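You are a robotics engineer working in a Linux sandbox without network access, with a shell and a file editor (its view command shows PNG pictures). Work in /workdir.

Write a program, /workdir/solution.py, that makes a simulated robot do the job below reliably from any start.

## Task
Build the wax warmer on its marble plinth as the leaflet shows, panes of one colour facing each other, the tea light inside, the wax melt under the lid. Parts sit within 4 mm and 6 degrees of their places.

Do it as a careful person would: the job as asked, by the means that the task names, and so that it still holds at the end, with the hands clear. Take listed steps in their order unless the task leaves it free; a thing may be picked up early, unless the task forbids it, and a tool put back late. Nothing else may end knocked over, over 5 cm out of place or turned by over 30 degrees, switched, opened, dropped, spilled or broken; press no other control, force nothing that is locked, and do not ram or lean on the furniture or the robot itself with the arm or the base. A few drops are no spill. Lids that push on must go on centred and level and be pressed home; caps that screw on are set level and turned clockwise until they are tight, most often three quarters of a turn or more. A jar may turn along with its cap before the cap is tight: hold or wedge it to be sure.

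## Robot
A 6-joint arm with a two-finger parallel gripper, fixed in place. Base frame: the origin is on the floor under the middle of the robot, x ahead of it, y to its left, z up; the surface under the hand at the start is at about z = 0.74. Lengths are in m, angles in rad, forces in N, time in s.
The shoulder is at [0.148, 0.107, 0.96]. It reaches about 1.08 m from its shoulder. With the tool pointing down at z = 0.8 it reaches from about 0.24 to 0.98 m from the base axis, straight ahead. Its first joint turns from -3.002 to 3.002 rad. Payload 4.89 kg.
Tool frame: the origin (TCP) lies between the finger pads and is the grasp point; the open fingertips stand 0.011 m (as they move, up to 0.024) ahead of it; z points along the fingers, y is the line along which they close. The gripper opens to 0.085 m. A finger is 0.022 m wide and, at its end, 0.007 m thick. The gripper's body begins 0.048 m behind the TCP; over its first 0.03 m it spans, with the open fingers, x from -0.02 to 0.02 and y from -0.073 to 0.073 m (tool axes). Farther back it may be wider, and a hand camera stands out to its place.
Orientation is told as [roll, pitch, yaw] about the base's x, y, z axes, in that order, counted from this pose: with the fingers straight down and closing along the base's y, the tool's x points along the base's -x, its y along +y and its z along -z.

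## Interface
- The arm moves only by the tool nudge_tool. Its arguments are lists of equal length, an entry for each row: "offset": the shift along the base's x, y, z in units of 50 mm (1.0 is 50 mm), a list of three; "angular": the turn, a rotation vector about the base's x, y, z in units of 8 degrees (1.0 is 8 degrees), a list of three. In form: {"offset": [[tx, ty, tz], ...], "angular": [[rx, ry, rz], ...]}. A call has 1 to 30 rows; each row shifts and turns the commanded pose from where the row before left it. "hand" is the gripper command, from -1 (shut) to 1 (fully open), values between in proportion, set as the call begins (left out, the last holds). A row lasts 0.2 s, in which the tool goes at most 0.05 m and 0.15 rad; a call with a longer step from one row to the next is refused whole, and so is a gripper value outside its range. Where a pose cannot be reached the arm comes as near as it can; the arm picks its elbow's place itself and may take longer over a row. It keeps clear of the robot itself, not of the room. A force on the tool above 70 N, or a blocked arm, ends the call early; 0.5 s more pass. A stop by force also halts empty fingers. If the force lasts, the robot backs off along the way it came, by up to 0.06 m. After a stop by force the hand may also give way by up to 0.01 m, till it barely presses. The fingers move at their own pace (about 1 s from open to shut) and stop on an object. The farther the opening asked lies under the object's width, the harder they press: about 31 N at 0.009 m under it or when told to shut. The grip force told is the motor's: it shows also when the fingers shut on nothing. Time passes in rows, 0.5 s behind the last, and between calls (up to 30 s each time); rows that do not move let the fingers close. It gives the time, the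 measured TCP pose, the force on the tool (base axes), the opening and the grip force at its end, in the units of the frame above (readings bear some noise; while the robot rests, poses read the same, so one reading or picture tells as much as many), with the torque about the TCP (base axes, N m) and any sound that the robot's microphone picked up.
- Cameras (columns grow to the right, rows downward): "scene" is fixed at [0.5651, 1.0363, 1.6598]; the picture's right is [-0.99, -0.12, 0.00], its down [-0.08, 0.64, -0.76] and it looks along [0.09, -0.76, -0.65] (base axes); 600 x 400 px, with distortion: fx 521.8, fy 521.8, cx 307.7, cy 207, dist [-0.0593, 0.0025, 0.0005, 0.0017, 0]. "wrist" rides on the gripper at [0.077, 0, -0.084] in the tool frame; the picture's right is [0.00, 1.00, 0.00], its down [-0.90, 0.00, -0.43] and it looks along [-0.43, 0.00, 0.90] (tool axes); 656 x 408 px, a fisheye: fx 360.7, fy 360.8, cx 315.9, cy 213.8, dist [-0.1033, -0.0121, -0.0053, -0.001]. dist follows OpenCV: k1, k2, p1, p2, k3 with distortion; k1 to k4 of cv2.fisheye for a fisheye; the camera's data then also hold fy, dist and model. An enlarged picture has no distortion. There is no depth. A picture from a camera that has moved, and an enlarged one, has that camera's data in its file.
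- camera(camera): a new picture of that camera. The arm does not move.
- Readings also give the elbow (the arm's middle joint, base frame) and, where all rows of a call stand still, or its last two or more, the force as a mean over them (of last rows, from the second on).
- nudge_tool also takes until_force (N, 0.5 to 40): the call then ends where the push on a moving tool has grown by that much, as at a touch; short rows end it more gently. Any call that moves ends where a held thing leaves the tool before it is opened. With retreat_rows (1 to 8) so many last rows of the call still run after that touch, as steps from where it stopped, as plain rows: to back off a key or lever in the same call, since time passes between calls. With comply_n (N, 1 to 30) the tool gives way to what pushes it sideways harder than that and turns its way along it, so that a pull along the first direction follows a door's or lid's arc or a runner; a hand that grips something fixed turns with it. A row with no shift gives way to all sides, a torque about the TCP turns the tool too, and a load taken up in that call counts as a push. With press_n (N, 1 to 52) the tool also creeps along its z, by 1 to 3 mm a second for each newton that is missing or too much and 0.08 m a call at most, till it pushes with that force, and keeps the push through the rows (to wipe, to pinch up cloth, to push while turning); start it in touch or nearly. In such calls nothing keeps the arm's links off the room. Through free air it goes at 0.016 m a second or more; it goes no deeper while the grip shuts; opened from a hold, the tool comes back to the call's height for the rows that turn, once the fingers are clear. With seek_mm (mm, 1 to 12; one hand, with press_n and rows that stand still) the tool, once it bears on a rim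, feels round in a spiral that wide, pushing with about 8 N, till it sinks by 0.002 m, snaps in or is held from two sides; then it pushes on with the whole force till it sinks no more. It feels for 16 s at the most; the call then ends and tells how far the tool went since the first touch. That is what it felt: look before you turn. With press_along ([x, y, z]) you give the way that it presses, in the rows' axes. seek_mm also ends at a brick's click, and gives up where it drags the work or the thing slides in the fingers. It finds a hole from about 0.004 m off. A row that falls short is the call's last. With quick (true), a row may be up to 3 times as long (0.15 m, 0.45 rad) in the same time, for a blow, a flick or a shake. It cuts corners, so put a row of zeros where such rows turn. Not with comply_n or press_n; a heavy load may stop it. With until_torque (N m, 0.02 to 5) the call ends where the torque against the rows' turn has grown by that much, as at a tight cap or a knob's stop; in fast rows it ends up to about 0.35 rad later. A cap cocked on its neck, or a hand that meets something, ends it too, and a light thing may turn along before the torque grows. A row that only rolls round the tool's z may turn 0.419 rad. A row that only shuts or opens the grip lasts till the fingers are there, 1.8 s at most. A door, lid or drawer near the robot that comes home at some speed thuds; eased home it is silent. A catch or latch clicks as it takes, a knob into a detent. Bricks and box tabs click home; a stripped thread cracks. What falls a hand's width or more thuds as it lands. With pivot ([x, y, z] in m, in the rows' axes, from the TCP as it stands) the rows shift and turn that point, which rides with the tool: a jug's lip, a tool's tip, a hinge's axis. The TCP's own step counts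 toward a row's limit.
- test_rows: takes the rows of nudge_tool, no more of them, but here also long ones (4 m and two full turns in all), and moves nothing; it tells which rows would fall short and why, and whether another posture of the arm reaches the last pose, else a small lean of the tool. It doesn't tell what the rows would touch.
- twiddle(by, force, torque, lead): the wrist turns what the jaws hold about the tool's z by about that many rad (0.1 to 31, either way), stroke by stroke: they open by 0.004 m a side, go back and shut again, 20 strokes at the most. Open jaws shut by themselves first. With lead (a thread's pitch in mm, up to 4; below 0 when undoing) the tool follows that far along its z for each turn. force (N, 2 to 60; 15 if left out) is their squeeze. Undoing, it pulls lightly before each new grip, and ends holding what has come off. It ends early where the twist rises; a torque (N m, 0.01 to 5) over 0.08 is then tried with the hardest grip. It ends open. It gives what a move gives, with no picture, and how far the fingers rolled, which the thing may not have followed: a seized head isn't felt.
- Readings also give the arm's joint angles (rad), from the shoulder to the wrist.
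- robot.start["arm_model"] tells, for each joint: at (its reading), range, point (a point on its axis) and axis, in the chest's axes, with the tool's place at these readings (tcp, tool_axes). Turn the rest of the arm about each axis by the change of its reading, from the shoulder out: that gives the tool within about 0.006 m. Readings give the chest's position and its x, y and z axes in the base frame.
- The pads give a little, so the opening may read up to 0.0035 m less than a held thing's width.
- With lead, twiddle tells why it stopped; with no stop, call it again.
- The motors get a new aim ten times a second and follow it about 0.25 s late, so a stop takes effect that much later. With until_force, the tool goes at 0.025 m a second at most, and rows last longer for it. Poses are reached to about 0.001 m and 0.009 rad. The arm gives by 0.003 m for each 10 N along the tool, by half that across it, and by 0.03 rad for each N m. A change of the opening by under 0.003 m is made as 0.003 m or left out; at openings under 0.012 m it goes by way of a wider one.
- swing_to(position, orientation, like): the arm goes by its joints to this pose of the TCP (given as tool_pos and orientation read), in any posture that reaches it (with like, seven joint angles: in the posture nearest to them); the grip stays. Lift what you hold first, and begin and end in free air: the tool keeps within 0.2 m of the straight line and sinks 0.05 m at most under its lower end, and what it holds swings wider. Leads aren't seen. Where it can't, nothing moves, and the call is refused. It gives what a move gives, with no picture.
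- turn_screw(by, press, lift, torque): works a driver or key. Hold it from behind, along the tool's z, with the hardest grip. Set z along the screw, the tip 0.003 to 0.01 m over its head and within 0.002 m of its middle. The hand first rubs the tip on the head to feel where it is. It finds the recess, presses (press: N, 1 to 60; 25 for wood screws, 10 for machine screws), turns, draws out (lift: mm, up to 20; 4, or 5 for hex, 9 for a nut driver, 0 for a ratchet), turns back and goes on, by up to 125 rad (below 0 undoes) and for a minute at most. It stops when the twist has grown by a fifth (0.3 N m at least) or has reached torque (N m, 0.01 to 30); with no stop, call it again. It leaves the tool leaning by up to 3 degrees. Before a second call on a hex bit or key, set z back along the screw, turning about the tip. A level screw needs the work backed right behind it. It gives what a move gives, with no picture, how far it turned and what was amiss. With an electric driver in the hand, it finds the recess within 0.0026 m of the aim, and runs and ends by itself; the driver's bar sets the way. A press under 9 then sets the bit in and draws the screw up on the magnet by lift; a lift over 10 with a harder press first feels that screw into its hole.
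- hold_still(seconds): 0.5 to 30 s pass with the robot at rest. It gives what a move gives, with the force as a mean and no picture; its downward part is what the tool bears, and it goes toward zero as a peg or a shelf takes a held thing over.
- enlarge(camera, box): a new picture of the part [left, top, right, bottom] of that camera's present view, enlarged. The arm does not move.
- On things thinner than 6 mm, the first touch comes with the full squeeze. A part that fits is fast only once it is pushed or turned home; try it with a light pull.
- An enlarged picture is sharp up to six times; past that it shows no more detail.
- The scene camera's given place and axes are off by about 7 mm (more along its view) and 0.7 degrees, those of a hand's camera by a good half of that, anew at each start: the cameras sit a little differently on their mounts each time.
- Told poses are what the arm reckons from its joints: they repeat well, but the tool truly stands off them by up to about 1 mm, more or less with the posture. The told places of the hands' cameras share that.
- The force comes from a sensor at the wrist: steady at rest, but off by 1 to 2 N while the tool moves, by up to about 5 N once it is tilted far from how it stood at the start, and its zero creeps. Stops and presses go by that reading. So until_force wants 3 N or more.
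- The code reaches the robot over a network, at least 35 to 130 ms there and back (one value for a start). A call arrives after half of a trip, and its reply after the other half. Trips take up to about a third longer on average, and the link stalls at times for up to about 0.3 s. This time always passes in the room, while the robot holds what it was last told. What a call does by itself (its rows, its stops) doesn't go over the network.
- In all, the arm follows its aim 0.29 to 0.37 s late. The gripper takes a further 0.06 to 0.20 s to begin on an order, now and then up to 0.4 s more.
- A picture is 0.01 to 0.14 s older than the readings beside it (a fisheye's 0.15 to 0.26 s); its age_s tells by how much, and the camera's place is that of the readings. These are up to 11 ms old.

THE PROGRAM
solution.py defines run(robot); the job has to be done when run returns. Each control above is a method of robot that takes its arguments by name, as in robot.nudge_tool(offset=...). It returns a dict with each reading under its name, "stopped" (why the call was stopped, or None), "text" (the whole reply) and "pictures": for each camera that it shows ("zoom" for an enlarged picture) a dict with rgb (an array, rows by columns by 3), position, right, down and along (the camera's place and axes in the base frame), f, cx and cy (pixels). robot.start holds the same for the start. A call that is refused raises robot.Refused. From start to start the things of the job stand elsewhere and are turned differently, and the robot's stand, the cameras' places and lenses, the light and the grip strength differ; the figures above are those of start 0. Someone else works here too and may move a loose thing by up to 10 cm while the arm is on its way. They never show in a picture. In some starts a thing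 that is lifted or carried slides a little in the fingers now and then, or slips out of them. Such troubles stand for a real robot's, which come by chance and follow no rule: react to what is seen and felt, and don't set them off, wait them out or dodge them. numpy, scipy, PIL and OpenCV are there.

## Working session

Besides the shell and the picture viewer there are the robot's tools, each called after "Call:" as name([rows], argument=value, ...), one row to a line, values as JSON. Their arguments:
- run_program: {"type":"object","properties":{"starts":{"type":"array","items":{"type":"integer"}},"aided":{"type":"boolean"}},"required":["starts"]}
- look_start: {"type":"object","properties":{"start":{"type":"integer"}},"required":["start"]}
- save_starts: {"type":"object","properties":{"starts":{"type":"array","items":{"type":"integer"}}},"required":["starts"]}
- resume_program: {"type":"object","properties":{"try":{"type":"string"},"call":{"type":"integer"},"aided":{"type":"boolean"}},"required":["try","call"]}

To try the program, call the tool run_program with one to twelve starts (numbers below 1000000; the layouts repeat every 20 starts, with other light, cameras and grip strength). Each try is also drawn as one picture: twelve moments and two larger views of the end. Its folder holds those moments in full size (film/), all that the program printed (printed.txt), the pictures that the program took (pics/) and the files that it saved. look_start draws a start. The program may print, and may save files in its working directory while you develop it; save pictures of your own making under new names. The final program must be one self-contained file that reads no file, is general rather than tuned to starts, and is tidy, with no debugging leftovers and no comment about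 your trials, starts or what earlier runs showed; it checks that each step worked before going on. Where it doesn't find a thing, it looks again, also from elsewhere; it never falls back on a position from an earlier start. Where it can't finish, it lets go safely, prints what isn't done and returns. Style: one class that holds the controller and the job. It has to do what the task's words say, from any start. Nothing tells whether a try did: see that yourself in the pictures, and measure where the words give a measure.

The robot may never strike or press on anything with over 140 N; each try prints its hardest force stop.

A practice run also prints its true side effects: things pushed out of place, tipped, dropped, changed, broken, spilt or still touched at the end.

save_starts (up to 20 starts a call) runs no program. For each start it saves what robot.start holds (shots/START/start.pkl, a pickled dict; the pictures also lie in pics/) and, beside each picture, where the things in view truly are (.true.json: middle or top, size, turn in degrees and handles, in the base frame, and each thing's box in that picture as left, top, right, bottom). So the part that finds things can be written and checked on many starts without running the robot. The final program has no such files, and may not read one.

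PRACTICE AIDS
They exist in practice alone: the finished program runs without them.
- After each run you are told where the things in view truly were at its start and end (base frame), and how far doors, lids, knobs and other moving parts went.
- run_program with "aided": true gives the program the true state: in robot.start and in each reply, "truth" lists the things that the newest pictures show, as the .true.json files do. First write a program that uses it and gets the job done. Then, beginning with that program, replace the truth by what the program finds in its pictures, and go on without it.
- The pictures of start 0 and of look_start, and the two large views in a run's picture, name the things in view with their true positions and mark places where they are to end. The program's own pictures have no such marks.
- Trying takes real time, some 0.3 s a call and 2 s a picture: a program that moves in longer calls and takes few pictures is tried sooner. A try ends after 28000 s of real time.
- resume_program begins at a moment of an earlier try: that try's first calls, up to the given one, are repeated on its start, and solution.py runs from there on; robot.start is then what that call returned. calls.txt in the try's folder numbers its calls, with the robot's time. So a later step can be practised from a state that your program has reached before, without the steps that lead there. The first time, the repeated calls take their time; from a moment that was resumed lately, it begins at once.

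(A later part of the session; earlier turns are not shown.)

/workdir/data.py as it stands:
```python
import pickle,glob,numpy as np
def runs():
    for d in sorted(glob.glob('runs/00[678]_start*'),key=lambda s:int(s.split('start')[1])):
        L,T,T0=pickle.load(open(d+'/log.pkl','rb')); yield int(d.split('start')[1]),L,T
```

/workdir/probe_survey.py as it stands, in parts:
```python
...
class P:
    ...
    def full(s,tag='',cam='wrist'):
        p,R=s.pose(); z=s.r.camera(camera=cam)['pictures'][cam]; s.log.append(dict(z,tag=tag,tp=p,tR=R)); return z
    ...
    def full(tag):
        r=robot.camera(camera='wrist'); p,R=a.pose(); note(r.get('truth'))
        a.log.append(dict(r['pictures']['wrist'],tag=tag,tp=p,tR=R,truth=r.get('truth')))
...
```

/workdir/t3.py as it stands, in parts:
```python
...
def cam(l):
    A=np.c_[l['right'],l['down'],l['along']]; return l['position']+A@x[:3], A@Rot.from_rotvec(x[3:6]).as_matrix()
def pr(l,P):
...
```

```bash
mkdir -p /workdir/src; cd /workdir; cat > src/a_head.py <<'EOF'
"""Builds the wax warmer on its plinth, in the order of the leaflet.

Every part is found by fitting its known edges to pictures of the hand camera,
which is calibrated on the plinth first. A part is measured again in the fingers
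before it is lowered into its place by feel, and is looked at afterwards.

Poses are 4 x 4 matrices. A part's frame lies in the middle of its foot, z up.
"""
import itertools
import math
from types import SimpleNamespace as Record

import cv2
import numpy as np
from scipy.ndimage import map_coordinates
from scipy.optimize import least_squares
from scipy.spatial.transform import Rotation

MM = 1e-3
DEG = math.pi / 180
QUARTER = math.pi / 2
TABLE = 0.74


# ---------------------------------------------------------------- geometry

def shift(x=0.0, y=0.0, z=0.0):
    pose = np.eye(4)
    pose[:3, 3] = x, y, z
    return pose


def turn(x=0.0, y=0.0, z=0.0):
    """The turn by a rotation vector."""
    pose = np.eye(4)
    pose[:3, :3] = Rotation.from_rotvec([x, y, z]).as_matrix()
    return pose


def level(x, y, z, yaw=0.0):
    return shift(x, y, z) @ turn(z=yaw)


def twist(six):
    return shift(*six[:3]) @ turn(*six[3:6])


def inverse(pose):
    return np.linalg.inv(pose)


def moved(pose, points):
    return np.asarray(points) @ pose[:3, :3].T + pose[:3, 3]


def yaw_of(pose):
    return math.atan2(pose[1, 0], pose[0, 0])


def tilt_of(pose):
    return math.acos(min(1.0, max(-1.0, pose[2, 2])))


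def wrap(angle, period=2 * math.pi):
    return (angle + period / 2) % period - period / 2


def apart(a, b):
    """Level distance between two poses."""
    return float(np.linalg.norm(a[:2, 3] - b[:2, 3]))


def box(pose, low, high):
    """A box from corner to corner in the frame of pose, as its middle and half sizes."""
    low, high = np.asarray(low, float), np.asarray(high, float)
    return pose @ shift(*(low + high) / 2), np.abs(high - low) / 2


def box_points(boxes, spacing):
    """Points that cover the faces of the boxes."""
    points = []
    for pose, half in boxes:
        axes = [np.linspace(-h, h, max(2, int(math.ceil(2 * h / spacing)) + 1)) for h in half]
        grid = np.stack(np.meshgrid(*axes), -1).reshape(-1, 3)
        points.append(moved(pose, grid[(np.abs(grid) > half - 1e-9).any(1)]))
    return np.concatenate(points)


def distance_to(boxes, points):
    """Distance from each point to the nearest box; below zero inside one."""
    nearest = np.full(len(points), 1.0)
    for pose, half in boxes:
        over = np.abs((points - pose[:3, 3]) @ pose[:3, :3]) - half
        outside = np.linalg.norm(np.maximum(over, 0), axis=1)
        nearest = np.minimum(nearest, outside + np.minimum(over.max(1), 0))
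    return nearest


def hidden_by(boxes, eye, points):
    """Which points have one of the boxes between them and the eye."""
    hidden = np.zeros(len(points), bool)
    for pose, half in boxes:
        start = (eye - pose[:3, 3]) @ pose[:3, :3]
        way = (points - eye) @ pose[:3, :3] + 1e-12
        a, b = (-half - start) / way, (half - start) / way
        enter, leave = np.minimum(a, b).max(1), np.maximum(a, b).min(1)
        hidden |= (enter < leave) & (leave > 0) & (enter < 0.992)
    return hidden


# ------------------------------------------------------------ edge models
# An edge model has a row for each point on an edge: the point, the edge's
# direction, the normals of the two faces that meet there, and whether the edge
# also shows as a crease when both faces are seen. Sizes are given in mm, and a
# face by its normal's angle from z: 0 a top, 90 an outer and -90 an inner wall.

def edge_rows(points, directions, normal_a, normal_b, crease):
    columns = np.broadcast_arrays(np.asarray(points) * MM, directions, normal_a, normal_b)
    return np.column_stack(columns + (np.full(len(points), float(crease)),))


def face(outward, angle):
    return np.asarray(outward) * math.sin(angle * DEG) + np.array([0, 0, math.cos(angle * DEG)])


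def line(a, b, normal_a, normal_b, spacing=2.0, crease=True):
    a, b = np.asarray(a, float), np.asarray(b, float)
    length = np.linalg.norm(b - a)
    count = max(1, round(length / spacing))
    along = (np.arange(count)[:, None] + 0.5) / count
    return edge_rows(a + along * (b - a), (b - a) / length, normal_a, normal_b, crease)


def ring(radius, z, faces, spacing=2.0, crease=True):
    angles = np.linspace(0, 2 * math.pi, round(2 * math.pi * radius / spacing), endpoint=False)
    outward = np.column_stack([np.cos(angles), np.sin(angles), 0 * angles])
    return edge_rows(radius * outward + [0, 0, z], np.cross([0, 0, 1], outward),
                     face(outward, faces[0]), face(outward, faces[1]), crease)


def placed(pose, edges):
    turned = edges[:, 3:12].reshape(-1, 3) @ pose[:3, :3].T
    return np.column_stack([moved(pose, edges[:, :3]), turned.reshape(-1, 9), edges[:, 12]])


def around(edges, times=4):
    return np.vstack([placed(turn(z=2 * math.pi * k / times), edges) for k in range(times)])


def side(x, span, z, faces, spacing=2.0, crease=True):
    """A level edge that faces +x and runs over the span in y."""
    return line((x, span[0], z), (x, span[1], z), face([1, 0, 0], faces[0]),
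                face([1, 0, 0], faces[1]), spacing, crease)


def rectangle(half_x, half_y, z, faces, spacing=2.0):
    return np.vstack([
        around(side(half_x, (1.5 - half_y, half_y - 1.5), z, faces, spacing), 2),
        placed(turn(z=QUARTER), around(side(half_y, (1.5 - half_x, half_x - 1.5), z, faces, spacing), 2))])


def slab(half_x, half_y, height):
    return np.vstack([rectangle(half_x - 0.2, half_y - 0.2, height - 0.2, (0, 90), 3.0),
                      rectangle(half_x - 0.2, half_y - 0.2, 0.2, (90, 180), 3.0)])


def post_edges(length):
    """The edges of a post from its top down to that length."""
    low = max(POST_LENGTH / MM - length, 4)
    parts = [side(5, (-1.6, 1.6), 124, (0, 90), 0.5)]
    for s in (-1, 1):
        span = (2.6 * s, 6.6 * s)
        parts += [side(9, span, 122, (45, 90), 0.6, crease=False),
                  side(7.1, span, 124, (0, 45), 1.2),
                  line((5.3, 2.1 * s, 124), (7, 2.1 * s, 124), (0, 0, 1), (0, -s, 0), 0.45),
                  line((7.2, 2.1 * s, 123.9), (8.8, 2.1 * s, 122.2), (0.7, 0, 0.7), (0, -s, 0), 0.6),
                  line((9, 2.1 * s, low), (9, 2.1 * s, 121), (1, 0, 0), (0, -s, 0), 4.0),
                  line((9, 7.1 * s, low), (9, 7.1 * s, 121), (1, 0, 0), (0.7, 0.7 * s, 0), 4.0, crease=False)]
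        if low == 4:
            parts += [side(9, span, 2, (90, 135), 0.4, crease=False),
                      side(7.1, span, 0, (135, 180), 0.4, crease=False)]
    return around(np.vstack(parts))


def pane_edges():
    """The edges of a pane, which stands in its x-z plane and has its corners cut off."""
    outline = [(-38, 0), (38, 0), (40, 2), (40, 86), (38, 88), (-38, 88), (-40, 86), (-40, 2)]
    normals = [np.array([math.sin(k * 45 * DEG), 0, -math.cos(k * 45 * DEG)]) for k in range(8)]
    parts = []
    for k, (x, z) in enumerate(outline):
        next_x, next_z = outline[(k + 1) % 8]
        parts.append(line((x, -1, z), (x, 1, z), normals[k - 1], normals[k], 0.2, crease=False))
        if k % 2 == 0:
            parts += [line((x, 1.5 * s, z), (next_x, 1.5 * s, next_z), normals[k], (0, s, 0), 3.0, crease=False)
                      for s in (-1, 1)]
    return np.vstack(parts)


# --------------------------------------------------------------- the parts

PLINTH_HEIGHT = 28 * MM
POST_LENGTH = 124 * MM
PANE_HEIGHT = 88 * MM
CORNERS = [(46 * MM * x, 46 * MM * y) for x, y in ((1, 1), (-1, 1), (-1, -1), (1, -1))]
BLOCK_HOLES = [(24 * MM * x, 24 * MM * y) for x, y in ((1, 1), (-1, 1), (-1, -1), (1, -1))]
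STAND_SLOTS = [(0.0, y * MM) for y in (-60, -20, 20, 60)]
RACK_FLOOR = 8 * MM

PLINTH_BODY = slab(64, 64, 28)
SOCKET = rectangle(9.5, 9.5, 27.8, (0, -90), 1.5)
RECESS = ring(23.7, 27.8, (0, -90), 3.0)
FRAME_BODY = np.vstack([slab(64, 64, 14)] + [placed(shift(*c), rectangle(10.1, 10.1, 13.8, (0, -90), 1.5))
                                             for c in CORNERS])
POST_TOP = post_edges(14)

# Colours are log(R / G) and log(G / B) against the grey of the table: a middle and its leeway.
PALE, CREAM, PURPLE = ((0.03, 0.04), (0.1, 0.12)), ((0.06, 0.12), (0.08, 0.1)), ((0.33, -0.48), (0.22, 0.3))
BRASS, WALNUT, OAK = ((0.33, 1.3), (0.22, 0.75)), ((0.32, 0.25), (0.17, 0.17)), ((0.24, 0.35), (0.15, 0.17))
ORANGE, GREEN = ((0.46, 1.0), (0.22, 0.55)), ((-0.27, 0.55), (0.27, 0.35))


def part(size, edges, colour, patch, sides=0, **more):
    """A kind of thing: size in mm, edges, colour and where it shows, sides that look alike (0: round)."""
    return Record(size=np.array(size) * MM, edges=np.vstack(edges), colour=colour, patch=patch[:, :3],
                  sides=sides, **more)


def patch_ring(radius, z):
    return ring(radius, z, (0, 0), radius / 4)


PARTS = {
    "plinth": part((128, 128, 28), [PLINTH_BODY, RECESS] + [placed(shift(*c), SOCKET) for c in CORNERS],
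                   PALE, patch_ring(36, 28), 4),
    "post block": part((100, 100, 30), [slab(50, 50, 30)], OAK, rectangle(44, 44, 30, (0, 0), 12), 4),
    "pane stand": part((100, 160, 26), [slab(50, 80, 26)], OAK, rectangle(46, 75, 26, (0, 0), 12), 2),
    "candle cup": part((46, 46, 23), [ring(22.6, 23, (0, 90)), ring(20.2, 23, (0, -90)), ring(22.8, 0.3, (90, 180))],
                       BRASS, patch_ring(12, 20)),
    "tea light": part((38, 38, 15), [ring(19, 15, (0, 90), 1.5), ring(18.9, 0.2, (90, 180), 1.5)],
                      CREAM, patch_ring(11, 15)),
    "post": part((18, 18, 124), [post_edges(124)], WALNUT, patch_ring(3, 124), 4),
    "orange pane": part((80, 3, 88), [pane_edges()], ORANGE, line((-36, 0, 88), (36, 0, 88), 0, 0, 3), 2),
    "green pane": part((80, 3, 88), [pane_edges()], GREEN, line((-36, 0, 88), (36, 0, 88), 0, 0, 3), 2),
    "top frame": part((128, 128, 14), [FRAME_BODY, ring(23.9, 13.8, (0, -90))], WALNUT, patch_ring(36, 14), 4),
    "melting dish": part((58, 58, 26), [ring(29, 25, (30, 90)), ring(25.7, 26, (0, -90)), ring(29, 8, (90, 180))],
                         PALE, patch_ring(14, 16)),
    "wax melt": part((38, 38, 19), [ring(18.4, 18.4, (0, 90), 1.5, crease=False), ring(18.4, 0.5, (90, 180), 1.5)],
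                     PURPLE, patch_ring(11, 19)),
    "lid": part((58, 58, 38), [ring(29, 8.5, (20, 90)), ring(29, 6.5, (90, 180)), ring(25.3, 10, (20, 90)),
                               ring(7.7, 37, (30, 90), crease=False)], BRASS, patch_ring(21, 18)),
}


def body(kind, pose):
    """The box that a thing fills."""
    x, y, z = PARTS[kind].size
    return box(pose, (-x / 2, -y / 2, 0), (x / 2, y / 2, z))


EOF
cat > src/b_vision.py <<'EOF'
# ------------------------------------------------------------------ vision
# A view is a picture with its camera's pose and lens, and the boxes that stand
# in the way of the camera.

def make_view(picture, correction):
    axes = np.column_stack([picture["right"], picture["down"], picture["along"]])
    told = shift(*picture["position"])
    told[:3, :3] = Rotation.from_matrix(axes).as_matrix()
    logs = np.log(picture["rgb"].astype(np.float32) + 14)
    mixing = np.array([[1 / 3, 1, 0], [1 / 3, -1, 0.7], [1 / 3, 0, -0.7]], np.float32)
    return Record(rgb=picture["rgb"], image=logs @ mixing, told=told, pose=told @ correction, blockers=[], fields={},
                  focal=np.array([picture["f"], picture.get("fy", picture["f"])]),
                  centre=np.array([picture["cx"], picture["cy"]]), size=np.array(picture["rgb"].shape[1::-1]),
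                  fisheye=picture["dist"] if picture.get("model") == "fisheye" else None)


def project(view, points, camera=None):
    camera = view.pose if camera is None else camera
    local = (points - camera[:3, 3]) @ camera[:3, :3]
    if view.fisheye is None:
        return local[..., :2] / np.maximum(local[..., 2:], 1e-6) * view.focal + view.centre
    radius = np.linalg.norm(local[..., :2], axis=-1, keepdims=True) + 1e-12
    angle = np.minimum(np.arctan2(radius, local[..., 2:]), 1.25)
    bent = angle * (1 + angle ** 2 * np.polyval(view.fisheye[::-1], angle ** 2))
    return local[..., :2] / radius * bent * view.focal + view.centre


def in_sight(view, points):
    pixels = project(view, points)
    sight = points - view.pose[:3, 3]
    inside = ((pixels > 3) & (pixels < view.size - 4)).all(1)
    inside &= sight @ view.pose[:3, 2] > 0.5 * np.linalg.norm(sight, axis=1)
    return inside & ~hidden_by(view.blockers, view.pose[:3, 3], points)


def showing(view, edges, pose):
    """The rows of an edge model that the view shows when the thing is at pose."""
    sight = moved(inverse(pose), view.pose[:3, 3]) - edges[:, :3]
    a, b = (sight * edges[:, 6:9]).sum(1) > 0, (sight * edges[:, 9:12]).sum(1) > 0
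    edges = edges[(a ^ b) | (a & b & (edges[:, 12] > 0))]
    return edges[in_sight(view, moved(pose, edges[:, :3]))]


def outline(view, edges, pose):
    """Pixels of the edge points, and the unit normals of the edges there."""
    pixels = project(view, moved(pose, edges[:, :3]))
    along = project(view, moved(pose, edges[:, :3] + 1e-4 * edges[:, 3:6])) - pixels
    along /= np.linalg.norm(along, axis=1, keepdims=True) + 1e-12
    return pixels, along[:, ::-1] * [-1, 1]


def pixel_size(view, pose):
    """About how wide a pixel is at the thing, in m."""
    return abs((pose[:3, 3] - view.pose[:3, 3]) @ view.pose[:3, 2]) / view.focal[0]


def edge_field(image, blur, faint=0.05):
    """Edge directions as doubled angles; their length nears 1 for any step clearly above faint."""
    smooth = cv2.GaussianBlur(image, (0, 0), blur)
    gx, gy = (cv2.Sobel(smooth, cv2.CV_32F, *order, scale=2.5 * blur / 8) for order in ((1, 0), (0, 1)))
    xx, xy, yy = (gx * gx).sum(2), (gx * gy).sum(2), (gy * gy).sum(2)
    return np.dstack([xx - yy, 2 * xy]) / (xx + yy + faint ** 2)[..., None]


def chroma(rgb):
    logs = np.log(np.asarray(rgb, np.float32) + 2)
    return logs[..., :2] - logs[..., 1:]


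def table_grey(view):
    """The camera's colour cast, from the greys of a picture of the table."""
    smooth = cv2.blur(view.rgb, (5, 5))[::4, ::4]
    tints = chroma(smooth)
    return np.median(tints[(np.linalg.norm(tints, axis=2) < 0.25) & (smooth.mean(2) > 50)], axis=0)


def coloured(rgb, colour, grey):
    middle, leeway = colour
    return np.linalg.norm((chroma(rgb) - grey - middle) / leeway, axis=-1) < 1


def colour_share(view, kind, pose, grey):
    """How much of the thing's patch has its colour."""
    points = moved(pose, PARTS[kind].patch)
    points = points[in_sight(view, points)]
    if len(points) < 4:
        return 0.0
    u, v = np.round(project(view, points)).astype(int).T
    return float(coloured(cv2.blur(view.rgb, (3, 3))[v, u], PARTS[kind].colour, grey).mean())


def plan_view(view, image, middle, half, z, cell):
    """The image laid onto the level plane at z (rows along y), and where that is seen."""
    steps = np.arange(-round(half / cell), round(half / cell) + 1) * cell
    x, y = np.meshgrid(middle[0] + steps, middle[1] + steps)
    points = np.dstack([x, y, np.full_like(x, z)])
    flat = cv2.remap(image, project(view, points).astype(np.float32), None, cv2.INTER_LINEAR)
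    coarse = points[::4, ::4]
    seen = in_sight(view, coarse.reshape(-1, 3)).reshape(coarse.shape[:2]).astype(np.uint8)
    seen = cv2.resize(seen, None, fx=4, fy=4, interpolation=cv2.INTER_NEAREST)[:len(x), :len(x)]
    return flat, cv2.erode(seen, np.ones((3, 3))) > 0, points


def scan(view, edges, yaws, middle, half, z=TABLE, cell=1.5 * MM, count=6):
    """The best places of a level thing near middle, by its upper edges: (score, pose), best first."""
    edges = edges[(edges[:, 8] > 0.6) & (np.abs(edges[:, 5]) < 0.1)]
    heights = np.round(edges[:, 2] / (3 * MM))
    radius = int(np.linalg.norm(edges[:, :2], axis=1).max() / cell) + 2
    scores = 0
    for height in np.unique(heights):
        rows = edges[heights == height]
        flat, seen, points = plan_view(view, view.image, middle, half, z + rows[:, 2].mean(), cell)
        field = edge_field(flat, 1.0) * seen[..., None]
        layers = []
        for yaw in yaws:
            turned = placed(turn(z=yaw), rows)
            u, v = (np.round(turned[:, :2] / cell).astype(int) + radius).T
            normal = 2 * np.arctan2(turned[:, 3], -turned[:, 4])
            kernel = np.zeros((2, 2 * radius + 1, 2 * radius + 1), np.float32)
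            np.add.at(kernel, (slice(None), v, u), [np.cos(normal), np.sin(normal)])
            layers.append(sum(cv2.filter2D(field[..., k], -1, kernel[k], borderType=cv2.BORDER_CONSTANT)
                              for k in range(2)))
        scores = scores + np.array(layers) / len(edges)
    best = cv2.GaussianBlur(scores.max(0), (0, 0), 0.7)
    v, u = np.nonzero((best == cv2.dilate(best, np.ones((15, 15)))) & (best > 0.15))
    order = np.argsort(-best[v, u])[:count]
    return [(float(best[i, j]), level(*points[i, j, :2], z, yaws[scores[:, i, j].argmax()]))
            for i, j in zip(v[order], u[order])]


def edge_points(view, edges, pose, reach):
    """For each edge point the nearest clear edge in the picture: pixels, normals, which were found."""
    pixels, normals = outline(view, edges, pose)
    steps = np.arange(-reach - 1.5, reach + 1.6, 0.5)
    across = np.array([-1.5, 0, 1.5])[:, None, None, None] * (normals[:, ::-1] * [-1, 1])[:, None]
    samples = pixels[:, None] + steps[:, None] * normals[:, None] + across
    if "smooth" not in view.fields:
        view.fields["smooth"] = cv2.GaussianBlur(view.image, (0, 0), 0.8)
    profiles = np.stack([map_coordinates(view.fields["smooth"][..., c], [samples[..., 1], samples[..., 0]],
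                                         order=1, mode="nearest").mean(0) for c in range(3)], -1)
    strength = np.linalg.norm(profiles[:, 4:] - profiles[:, :-4], axis=2)
    before, here, after = strength[:, :-2], strength[:, 1:-1], strength[:, 2:]
    offsets = steps[3:-3] + 0.25 * (before - after) / np.minimum(before - 2 * here + after, -1e-9)
    peaks = (here >= before) & (here > after) & (here > 0.03)
    merit = np.where(peaks, np.sqrt(here) * np.exp(-(steps[3:-3] / reach) ** 2), 0)
    pick = np.arange(len(pixels)), merit.argmax(1)
    found = merit[pick] > 0
    return pixels + np.where(found, offsets[pick], 0)[:, None] * normals, normals, found


def agreement(views, edges, pose, within=0.3 * MM):
    """The share of the edge points in sight that lie on an edge of the pictures, and their number."""
    hits = []
    for view in views:
        rows = showing(view, edges, pose)
        if len(rows):
            leeway = max(within / pixel_size(view, pose @ shift(*rows[:, :3].mean(0))), 0.8)
            pixels, normals = outline(view, rows, pose)
            targets, _, found = edge_points(view, rows, pose, leeway + 1)
            aligned = field_at(view, 1.2, pixels, normals) > 0.1
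            hits.append(found & aligned & (np.linalg.norm(targets - pixels, axis=1) < leeway))
    hits = np.concatenate(hits) if hits else np.zeros(0)
    return (float(hits.mean()) if len(hits) else 0.0), len(hits)


def field_at(view, blur, pixels, normals):
    """How well the picture's edges at the pixels run the way the model's do, from -1 to 1."""
    if blur not in view.fields:
        view.fields[blur] = edge_field(view.image, blur)
    u, v = np.moveaxis(np.clip(np.round(pixels), 0, view.size - 1).astype(int), -1, 0)
    field = view.fields[blur][v, u]
    x, y = normals[..., 0], normals[..., 1]
    return field[..., 0] * (x * x - y * y) + field[..., 1] * 2 * x * y


def rough_fits(views, edges, start, spread, pivot, count):
    """The likeliest of a cloud of twists about the pivot, each within the spread (m, rad) of start."""
    random = np.random.default_rng(0)
    frame = start @ shift(*pivot)
    shown = [(view, showing(view, edges, start)) for view in views]
    shown = [(view, rows[::max(1, len(rows) // 120)]) for view, rows in shown if len(rows)]
    if not shown:
        return [np.zeros(6)]

    def scores(twists, grain):
        turns = Rotation.from_rotvec(twists[:, 3:]).as_matrix()
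        total = 0
        for view, rows in shown:
            points = np.einsum("kij,nj->kni", turns, rows[:, :3] - pivot) + twists[:, None, :3]
            blur = 1.2 * 2 ** np.clip(round(math.log2(grain / pixel_size(view, frame) / 1.2)), 0, 3)
            normals = outline(view, rows, start)[1]
            total = total + field_at(view, blur, project(view, moved(frame, points)), normals).sum(1)
        return total

    twists = random.uniform(-1, 1, (5000, 6)) * spread
    twists[:1000] *= 0.35
    twists[0] = 0
    seeds = twists[np.argsort(-scores(twists, 0.6 * MM))[:40]]
    for scale, grain in ((0.15, 0.5 * MM), (0.08, 0.3 * MM), (0.04, 0.2 * MM), (0.02, 0.15 * MM)):
        cloud = seeds[:, None] + random.normal(0, scale, (len(seeds), 60, 6)) * spread
        cloud[:, 0] = seeds
        marks = scores(cloud.reshape(-1, 6), grain).reshape(len(seeds), -1)
        order = np.argsort(-marks.max(1))[:max(count, len(seeds) * 2 // 3)]
        seeds = cloud[order, marks.argmax(1)[order]]
    return list(seeds[:count])


def fit(views, edges, start, spread, pivot=(0, 0, 0), count=3):
    """Fits an edge model to the views, near start. The spread tells how far it may lie off in its
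    own axes, as three shifts in mm and three turns about the pivot in degrees."""
    spread = np.asarray(spread, float) * [MM, MM, MM, DEG, DEG, DEG]
    leeway = np.maximum(spread / 2, 1e-6)
    pivot = np.asarray(pivot, float)

    def pose_at(six):
        return start @ shift(*pivot) @ twist(six) @ shift(*-pivot)

    results = []
    for six in rough_fits(views, edges, start, spread, pivot, count):
        for reach in (0.8 * MM, 0.5 * MM, 0.35 * MM):
            pose, matches = pose_at(six), []
            for view in views:
                rows = showing(view, edges, pose)
                if len(rows):
                    size = pixel_size(view, pose @ shift(*rows[:, :3].mean(0)))
                    targets, normals, found = edge_points(view, rows, pose, max(reach / size, 2))
                    matches.append((view, rows[found, :3], targets[found], normals[found],
                                    max(0.6, 0.3 * reach / size)))

            def residuals(x):
                at = pose_at(x)
                misses = [((project(view, moved(at, points)) - targets) * normals).sum(1) / noise
                          for view, points, targets, normals, noise in matches]
                softened = [np.sign(miss) * np.sqrt(np.log1p(miss ** 2)) for miss in misses]
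                return np.concatenate(softened + [x / leeway])

            six = least_squares(residuals, six, x_scale=leeway, max_nfev=8).x
        quality, points = agreement(views, edges, pose_at(six))
        results.append(Record(pose=pose_at(six), quality=quality, points=points))
    return max(results, key=lambda result: result.quality)


def calibrate(views, edges, pose):
    """The camera's true pose against its told one, from views of a level thing near pose."""
    x = np.zeros(9)

    def thing(x):
        return pose @ level(x[6], x[7], 0, x[8])

    matches = []
    for view in views:
        own = fit([view], edges, pose, (12, 12, 10, 1.5, 1.5, 4))
        if own.quality > 0.45:
            rows = showing(view, edges, own.pose)
            targets, normals, found = edge_points(view, rows, own.pose, 2.5)
            matches.append((view, rows[found, :3], targets[found], normals[found]))
    if len(matches) < max(4, len(views) - 1):
        return None

    def residuals(x):
        misses = [((project(view, moved(thing(x), points), view.told @ twist(x)) - targets) * normals).sum(1)
                  for view, points, targets, normals in matches]
        return np.concatenate(misses + [x[:3] / (4 * MM), x[3:6] / (0.5 * DEG)])

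    for scale in (10, 3, 0.7):
        solved = least_squares(residuals, x, loss="cauchy", f_scale=scale, x_scale=MM)
        x = solved.x
    return Record(correction=twist(x), pose=thing(x), miss=float(np.median(np.abs(solved.fun))))


EOF
cat src/a_head.py src/b_vision.py > vis.py
cat > t4.py <<'EOF'
from vis import *
from data import runs
import time,sys
N={'plinth':'marble plinth','post block':'grooved post','pane stand':'orange pane','candle cup':'candle cup','tea light':'cream tea light','top frame':'top frame','melting dish':'melting dish','wax melt':'wax melt','lid':'pierced lid'}
def truth(T,k):
    ts=T[N[k]]+(T['green pane'] if k=='pane stand' else []); c=np.mean([t['centre'] for t in ts],0)
    return level(c[0],c[1],TABLE,np.radians(ts[0]['yaw']))
def fingers(l,w=0.085):
    tool=shift(*l['tp']); tool[:3,:3]=l['tR']
    return [b for s in(-1,1) for b in (box(tool,(-.012,s*w/2,.012),(.012,s*(w/2+.008),-.03)),box(tool,(-.018,s*(w/2+.004),-.008),(.018,s*(w/2+.035),-.06)))]
if __name__=='__main__':
  R={}
  for s,L,T in runs():
    t0=time.time()
    V=[]
    for l in L:
        if l['tag']=='survey':
            v=make_view(l,np.eye(4)); v.blockers=fingers(l); V.append(v)
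    grey=np.median([table_grey(v) for v in V],0)
    for k in N:
        p=PARTS[k]; yaws=np.arange(0,2*np.pi/p.sides,3*DEG) if p.sides else [0.]
        C=[]
        for v in V:
            for sc,pose in scan(v,p.edges,yaws,v.pose[:2,3]+[0.15,0],0.33,cell=2*MM if p.sides else 1.5*MM):
                C.append((sc,colour_share(v,k,pose,grey),apart(pose,truth(T,k))))
        good=max([c for c in C if c[2]<0.015 and c[1]>0.3],default=(0,0,0)); bad=max([c for c in C if c[2]>=0.015 and c[1]>0.3],default=(0,0,0))
        R.setdefault(k,[]).append(good+bad)
        if bad[0]>good[0]*0.8: print(s,k,np.round(good,2),np.round(bad,2))
  print(time.time()-t0)
  for k,r in R.items():
    r=np.array(r); print(k,'good min',r[:,0].min().round(2),'med',np.median(r[:,0]).round(2),'col min',r[:,1].min().round(2),'bad max',r[:,3].max().round(2),'err',r[:,2].max().round(4))
EOF
python3 t4.py
```

```text
20 post block [0.53 0.89 0.01] [0.6  0.89 0.22]
20 pane stand [0.46 0.5  0.01] [0.57 0.61 0.54]
21 post block [0.57 0.89 0.01] [0.58 0.82 0.33]
21 pane stand [0 0 0] [0.6  0.67 0.54]
21 lid [0.71 0.64 0.01] [0.72 0.52 0.53]
22 post block [0.48 0.89 0.  ] [0.64 0.75 0.29]
22 pane stand [0.59 0.76 0.  ] [0.61 0.77 0.52]
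22 wax melt [0.89 1.   0.  ] [0.73 1.   0.45]
22 lid [0.82 0.88 0.  ] [0.71 0.96 0.49]
23 post block [0.59 0.82 0.01] [0.66 0.43 0.41]
23 pane stand [0.63 0.72 0.01] [0.58 0.66 0.04]
23 lid [0.86 0.8  0.01] [0.72 0.88 0.55]
24 post block [0.58 0.86 0.01] [0.59 1.   0.21]
24 pane stand [0.57 0.76 0.01] [0.56 0.68 0.25]
24 lid [0.81 0.8  0.01] [0.69 0.76 0.76]
25 post block [0.62 0.86 0.01] [0.75 0.61 0.31]
25 pane stand [0.69 0.74 0.01] [0.74 0.95 0.9 ]
25 lid [0.85 0.92 0.01] [0.79 0.76 0.56]
26 post block [0.71 0.79 0.01] [0.71 0.61 0.67]
26 pane stand [0.65 0.42 0.  ] [0.72 0.71 0.91]
27 post block [0.52 0.89 0.01] [0.67 0.64 0.36]
27 pane stand [0.55 0.68 0.01] [0.54 0.72 0.41]
27 lid [0.75 0.8  0.01] [0.73 0.56 0.39]
28 post block [0.6  0.96 0.  ] [0.65 0.54 0.57]
28 pane stand [0.56 0.39 0.  ] [0.71 0.74 0.89]
28 lid [0.83 0.84 0.  ] [0.77 0.64 0.35]
29 post block [0.57 0.86 0.  ] [0.67 0.64 0.39]
29 pane stand [0.68 0.53 0.  ] [0.59 0.57 0.46]
29 lid [0.85 0.84 0.  ] [0.75 0.76 0.5 ]
30 post block [0.57 0.89 0.  ] [0.74 0.54 0.32]
30 pane stand [0.75 0.55 0.  ] [0.62 0.47 0.03]
30 lid [0.78 0.76 0.01] [0.75 0.84 0.99]
31 post block [0.56 0.93 0.  ] [0.69 0.64 0.24]
31 pane stand [0.55 0.42 0.01] [0.75 0.92 0.83]
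31 lid [0.79 0.88 0.  ] [0.73 0.84 0.77]
32 post block [0.54 0.82 0.01] [0.74 0.36 0.27]
32 pane stand [0.66 0.68 0.  ] [0.69 0.42 0.02]
32 melting dish [0.6  1.   0.01] [0.5  1.   0.49]
32 lid [0.85 0.96 0.  ] [0.71 0.96 0.79]
33 post block [0.64 0.89 0.  ] [0.72 0.39 0.25]
33 melting dish [0.75 1.   0.  ] [0.62 0.72 0.32]
33 lid [0.78 0.8  0.  ] [0.74 0.76 0.65]
34 post block [0.56 0.89 0.01] [0.63 0.68 0.33]
34 pane stand [0.55 0.55 0.01] [0.62 0.69 0.51]
34 lid [0.81 0.84 0.  ] [0.75 0.76 0.7 ]
35 post block [0.65 0.86 0.  ] [0.63 0.64 0.25]
35 pane stand [0.5  0.61 0.01] [0.57 0.53 0.49]
35 lid [0.58 0.71 0.01] [0.66 0.64 0.9 ]
36 post block [0.73 1.   0.  ] [0.72 0.46 0.65]
36 pane stand [0.62 0.5  0.  ] [0.71 0.79 0.93]
37 post block [0.57 0.96 0.  ] [0.67 0.68 0.2 ]
37 pane stand [0.55 0.68 0.01] [0.6  0.57 0.57]
37 lid [0.83 0.96 0.01] [0.71 1.   0.89]
38 post block [0.61 0.89 0.  ] [0.68 0.75 0.26]
38 pane stand [0.52 0.55 0.  ] [0.57 0.61 0.3 ]
38 lid [0.78 0.96 0.  ] [0.72 0.72 0.82]
39 post block [0.62 1.   0.01] [0.68 0.54 0.24]
39 lid [0.87 0.8  0.01] [0.73 0.8  0.78]
10.07123589515686
plinth good min 0.62 med 0.79 col min 1.0 bad max 0.35 err 0.0106
post block good min 0.48 med 0.58 col min 0.79 bad max 0.75 err 0.0145
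pane stand good min 0.0 med 0.58 col min 0.0 bad max 0.75 err 0.0146
candle cup good min 0.82 med 0.89 col min 0.8 bad max 0.71 err 0.0123
tea light good min 0.92 med 0.95 col min 1.0 bad max 0.75 err 0.0114
top frame good min 0.71 med 0.78 col min 0.96 bad max 0.42 err 0.0111
melting dish good min 0.6 med 0.77 col min 1.0 bad max 0.62 err 0.0125
wax melt good min 0.86 med 0.9 col min 1.0 bad max 0.73 err 0.0103
lid good min 0.58 med 0.81 col min 0.64 bad max 0.79 err 0.0119
```

```bash
cd /workdir; ls; cat src/a_head.py
```

```text
cal3.npy
data.py
mont.py
pics
probe_base.py
probe_survey.py
runs
shots
solution.py
src
start0
t1.py
t2.py
t3.py
t4.py
vis.py
"""Builds the wax warmer on its plinth, in the order of the leaflet.

Every part is found by fitting its known edges to pictures of the hand camera,
which is calibrated on the plinth first. A part is measured again in the fingers
before it is lowered into its place by feel, and is looked at afterwards.

Poses are 4 x 4 matrices. A part's frame lies in the middle of its foot, z up.
"""
import itertools
import math
from types import SimpleNamespace as Record

import cv2
import numpy as np
from scipy.ndimage import map_coordinates
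from scipy.optimize import least_squares
from scipy.spatial.transform import Rotation

MM = 1e-3
DEG = math.pi / 180
QUARTER = math.pi / 2
TABLE = 0.74


# ---------------------------------------------------------------- geometry

def shift(x=0.0, y=0.0, z=0.0):
    pose = np.eye(4)
    pose[:3, 3] = x, y, z
    return pose


def turn(x=0.0, y=0.0, z=0.0):
    """The turn by a rotation vector."""
    pose = np.eye(4)
    pose[:3, :3] = Rotation.from_rotvec([x, y, z]).as_matrix()
    return pose


def level(x, y, z, yaw=0.0):
    return shift(x, y, z) @ turn(z=yaw)


def twist(six):
    return shift(*six[:3]) @ turn(*six[3:6])


def inverse(pose):
    return np.linalg.inv(pose)


def moved(pose, points):
    return np.asarray(points) @ pose[:3, :3].T + pose[:3, 3]


def yaw_of(pose):
    return math.atan2(pose[1, 0], pose[0, 0])


def tilt_of(pose):
    return math.acos(min(1.0, max(-1.0, pose[2, 2])))


def wrap(angle, period=2 * math.pi):
    return (angle + period / 2) % period - period / 2


def apart(a, b):
    """Level distance between two poses."""
    return float(np.linalg.norm(a[:2, 3] - b[:2, 3]))


def box(pose, low, high):
    """A box from corner to corner in the frame of pose, as its middle and half sizes."""
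    low, high = np.asarray(low, float), np.asarray(high, float)
    return pose @ shift(*(low + high) / 2), np.abs(high - low) / 2


def box_points(boxes, spacing):
    """Points that cover the faces of the boxes."""
    points = []
    for pose, half in boxes:
        axes = [np.linspace(-h, h, max(2, int(math.ceil(2 * h / spacing)) + 1)) for h in half]
        grid = np.stack(np.meshgrid(*axes), -1).reshape(-1, 3)
        points.append(moved(pose, grid[(np.abs(grid) > half - 1e-9).any(1)]))
    return np.concatenate(points)


def distance_to(boxes, points):
    """Distance from each point to the nearest box; below zero inside one."""
    nearest = np.full(len(points), 1.0)
    for pose, half in boxes:
        over = np.abs((points - pose[:3, 3]) @ pose[:3, :3]) - half
        outside = np.linalg.norm(np.maximum(over, 0), axis=1)
        nearest = np.minimum(nearest, outside + np.minimum(over.max(1), 0))
    return nearest


def hidden_by(boxes, eye, points):
    """Which points have one of the boxes between them and the eye."""
    hidden = np.zeros(len(points), bool)
    for pose, half in boxes:
        start = (eye - pose[:3, 3]) @ pose[:3, :3]
        way = (points - eye) @ pose[:3, :3] + 1e-12
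        a, b = (-half - start) / way, (half - start) / way
        enter, leave = np.minimum(a, b).max(1), np.maximum(a, b).min(1)
        hidden |= (enter < leave) & (leave > 0) & (enter < 0.992)
    return hidden


# ------------------------------------------------------------ edge models
# An edge model has a row for each point on an edge: the point, the edge's
# direction, the normals of the two faces that meet there, and whether the edge
# also shows as a crease when both faces are seen. Sizes are given in mm, and a
# face by its normal's angle from z: 0 a top, 90 an outer and -90 an inner wall.

def edge_rows(points, directions, normal_a, normal_b, crease):
    columns = np.broadcast_arrays(np.asarray(points) * MM, directions, normal_a, normal_b)
    return np.column_stack(columns + (np.full(len(points), float(crease)),))


def face(outward, angle):
    return np.asarray(outward) * math.sin(angle * DEG) + np.array([0, 0, math.cos(angle * DEG)])


def line(a, b, normal_a, normal_b, spacing=2.0, crease=True):
    a, b = np.asarray(a, float), np.asarray(b, float)
    length = np.linalg.norm(b - a)
    count = max(1, round(length / spacing))
    along = (np.arange(count)[:, None] + 0.5) / count
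    return edge_rows(a + along * (b - a), (b - a) / length, normal_a, normal_b, crease)


def ring(radius, z, faces, spacing=2.0, crease=True):
    angles = np.linspace(0, 2 * math.pi, round(2 * math.pi * radius / spacing), endpoint=False)
    outward = np.column_stack([np.cos(angles), np.sin(angles), 0 * angles])
    return edge_rows(radius * outward + [0, 0, z], np.cross([0, 0, 1], outward),
                     face(outward, faces[0]), face(outward, faces[1]), crease)


def placed(pose, edges):
    turned = edges[:, 3:12].reshape(-1, 3) @ pose[:3, :3].T
    return np.column_stack([moved(pose, edges[:, :3]), turned.reshape(-1, 9), edges[:, 12]])


def around(edges, times=4):
    return np.vstack([placed(turn(z=2 * math.pi * k / times), edges) for k in range(times)])


def side(x, span, z, faces, spacing=2.0, crease=True):
    """A level edge that faces +x and runs over the span in y."""
    return line((x, span[0], z), (x, span[1], z), face([1, 0, 0], faces[0]),
                face([1, 0, 0], faces[1]), spacing, crease)


def rectangle(half_x, half_y, z, faces, spacing=2.0):
    return np.vstack([
        around(side(half_x, (1.5 - half_y, half_y - 1.5), z, faces, spacing), 2),
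        placed(turn(z=QUARTER), around(side(half_y, (1.5 - half_x, half_x - 1.5), z, faces, spacing), 2))])


def slab(half_x, half_y, height):
    return np.vstack([rectangle(half_x - 0.2, half_y - 0.2, height - 0.2, (0, 90), 3.0),
                      rectangle(half_x - 0.2, half_y - 0.2, 0.2, (90, 180), 3.0)])


def post_edges(length):
    """The edges of a post from its top down to that length."""
    low = max(POST_LENGTH / MM - length, 4)
    parts = [side(5, (-1.6, 1.6), 124, (0, 90), 0.5)]
    for s in (-1, 1):
        span = (2.6 * s, 6.6 * s)
        parts += [side(9, span, 122, (45, 90), 0.6, crease=False),
                  side(7.1, span, 124, (0, 45), 1.2),
                  line((5.3, 2.1 * s, 124), (7, 2.1 * s, 124), (0, 0, 1), (0, -s, 0), 0.45),
                  line((7.2, 2.1 * s, 123.9), (8.8, 2.1 * s, 122.2), (0.7, 0, 0.7), (0, -s, 0), 0.6),
                  line((9, 2.1 * s, low), (9, 2.1 * s, 121), (1, 0, 0), (0, -s, 0), 4.0),
                  line((9, 7.1 * s, low), (9, 7.1 * s, 121), (1, 0, 0), (0.7, 0.7 * s, 0), 4.0, crease=False)]
        if low == 4:
            parts += [side(9, span, 2, (90, 135), 0.4, crease=False),
                      side(7.1, span, 0, (135, 180), 0.4, crease=False)]
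    return around(np.vstack(parts))


def pane_edges():
    """The edges of a pane, which stands in its x-z plane and has its corners cut off."""
    outline = [(-38, 0), (38, 0), (40, 2), (40, 86), (38, 88), (-38, 88), (-40, 86), (-40, 2)]
    normals = [np.array([math.sin(k * 45 * DEG), 0, -math.cos(k * 45 * DEG)]) for k in range(8)]
    parts = []
    for k, (x, z) in enumerate(outline):
        next_x, next_z = outline[(k + 1) % 8]
        parts.append(line((x, -1, z), (x, 1, z), normals[k - 1], normals[k], 0.2, crease=False))
        if k % 2 == 0:
            parts += [line((x, 1.5 * s, z), (next_x, 1.5 * s, next_z), normals[k], (0, s, 0), 3.0, crease=False)
                      for s in (-1, 1)]
    return np.vstack(parts)


# --------------------------------------------------------------- the parts

PLINTH_HEIGHT = 28 * MM
POST_LENGTH = 124 * MM
PANE_HEIGHT = 88 * MM
CORNERS = [(46 * MM * x, 46 * MM * y) for x, y in ((1, 1), (-1, 1), (-1, -1), (1, -1))]
BLOCK_HOLES = [(24 * MM * x, 24 * MM * y) for x, y in ((1, 1), (-1, 1), (-1, -1), (1, -1))]
STAND_SLOTS = [(0.0, y * MM) for y in (-60, -20, 20, 60)]
RACK_FLOOR = 8 * MM

PLINTH_BODY = slab(64, 64, 28)
SOCKET = rectangle(9.5, 9.5, 27.8, (0, -90), 1.5)
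RECESS = ring(23.7, 27.8, (0, -90), 3.0)
FRAME_BODY = np.vstack([slab(64, 64, 14)] + [placed(shift(*c), rectangle(10.1, 10.1, 13.8, (0, -90), 1.5))
                                             for c in CORNERS])
POST_TOP = post_edges(14)

# Colours are log(R / G) and log(G / B) against the grey of the table: a middle and its leeway.
PALE, CREAM, PURPLE = ((0.03, 0.04), (0.1, 0.12)), ((0.06, 0.12), (0.08, 0.1)), ((0.33, -0.48), (0.22, 0.3))
BRASS, WALNUT, OAK = ((0.33, 1.3), (0.22, 0.75)), ((0.32, 0.25), (0.17, 0.17)), ((0.24, 0.35), (0.15, 0.17))
ORANGE, GREEN = ((0.46, 1.0), (0.22, 0.55)), ((-0.27, 0.55), (0.27, 0.35))


def part(size, edges, colour, patch, sides=0, **more):
    """A kind of thing: size in mm, edges, colour and where it shows, sides that look alike (0: round)."""
    return Record(size=np.array(size) * MM, edges=np.vstack(edges), colour=colour, patch=patch[:, :3],
                  sides=sides, **more)


def patch_ring(radius, z):
    return ring(radius, z, (0, 0), radius / 4)


PARTS = {
    "plinth": part((128, 128, 28), [PLINTH_BODY, RECESS] + [placed(shift(*c), SOCKET) for c in CORNERS],
                   PALE, patch_ring(36, 28), 4),
    "post block": part((100, 100, 30), [slab(50, 50, 30)], OAK, rectangle(44, 44, 30, (0, 0), 12), 4),
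    "pane stand": part((100, 160, 26), [slab(50, 80, 26)], OAK, rectangle(46, 75, 26, (0, 0), 12), 2),
    "candle cup": part((46, 46, 23), [ring(22.6, 23, (0, 90)), ring(20.2, 23, (0, -90)), ring(22.8, 0.3, (90, 180))],
                       BRASS, patch_ring(12, 20)),
    "tea light": part((38, 38, 15), [ring(19, 15, (0, 90), 1.5), ring(18.9, 0.2, (90, 180), 1.5)],
                      CREAM, patch_ring(11, 15)),
    "post": part((18, 18, 124), [post_edges(124)], WALNUT, patch_ring(3, 124), 4),
    "orange pane": part((80, 3, 88), [pane_edges()], ORANGE, line((-36, 0, 88), (36, 0, 88), 0, 0, 3), 2),
    "green pane": part((80, 3, 88), [pane_edges()], GREEN, line((-36, 0, 88), (36, 0, 88), 0, 0, 3), 2),
    "top frame": part((128, 128, 14), [FRAME_BODY, ring(23.9, 13.8, (0, -90))], WALNUT, patch_ring(36, 14), 4),
    "melting dish": part((58, 58, 26), [ring(29, 25, (30, 90)), ring(25.7, 26, (0, -90)), ring(29, 8, (90, 180))],
                         PALE, patch_ring(14, 16)),
    "wax melt": part((38, 38, 19), [ring(18.4, 18.4, (0, 90), 1.5, crease=False), ring(18.4, 0.5, (90, 180), 1.5)],
                     PURPLE, patch_ring(11, 19)),
    "lid": part((58, 58, 38), [ring(29, 8.5, (20, 90)), ring(29, 6.5, (90, 180)), ring(25.3, 10, (20, 90)),
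                               ring(7.7, 37, (30, 90), crease=False)], BRASS, patch_ring(21, 18)),
}


def body(kind, pose):
    """The box that a thing fills."""
    x, y, z = PARTS[kind].size
    return box(pose, (-x / 2, -y / 2, 0), (x / 2, y / 2, z))
```

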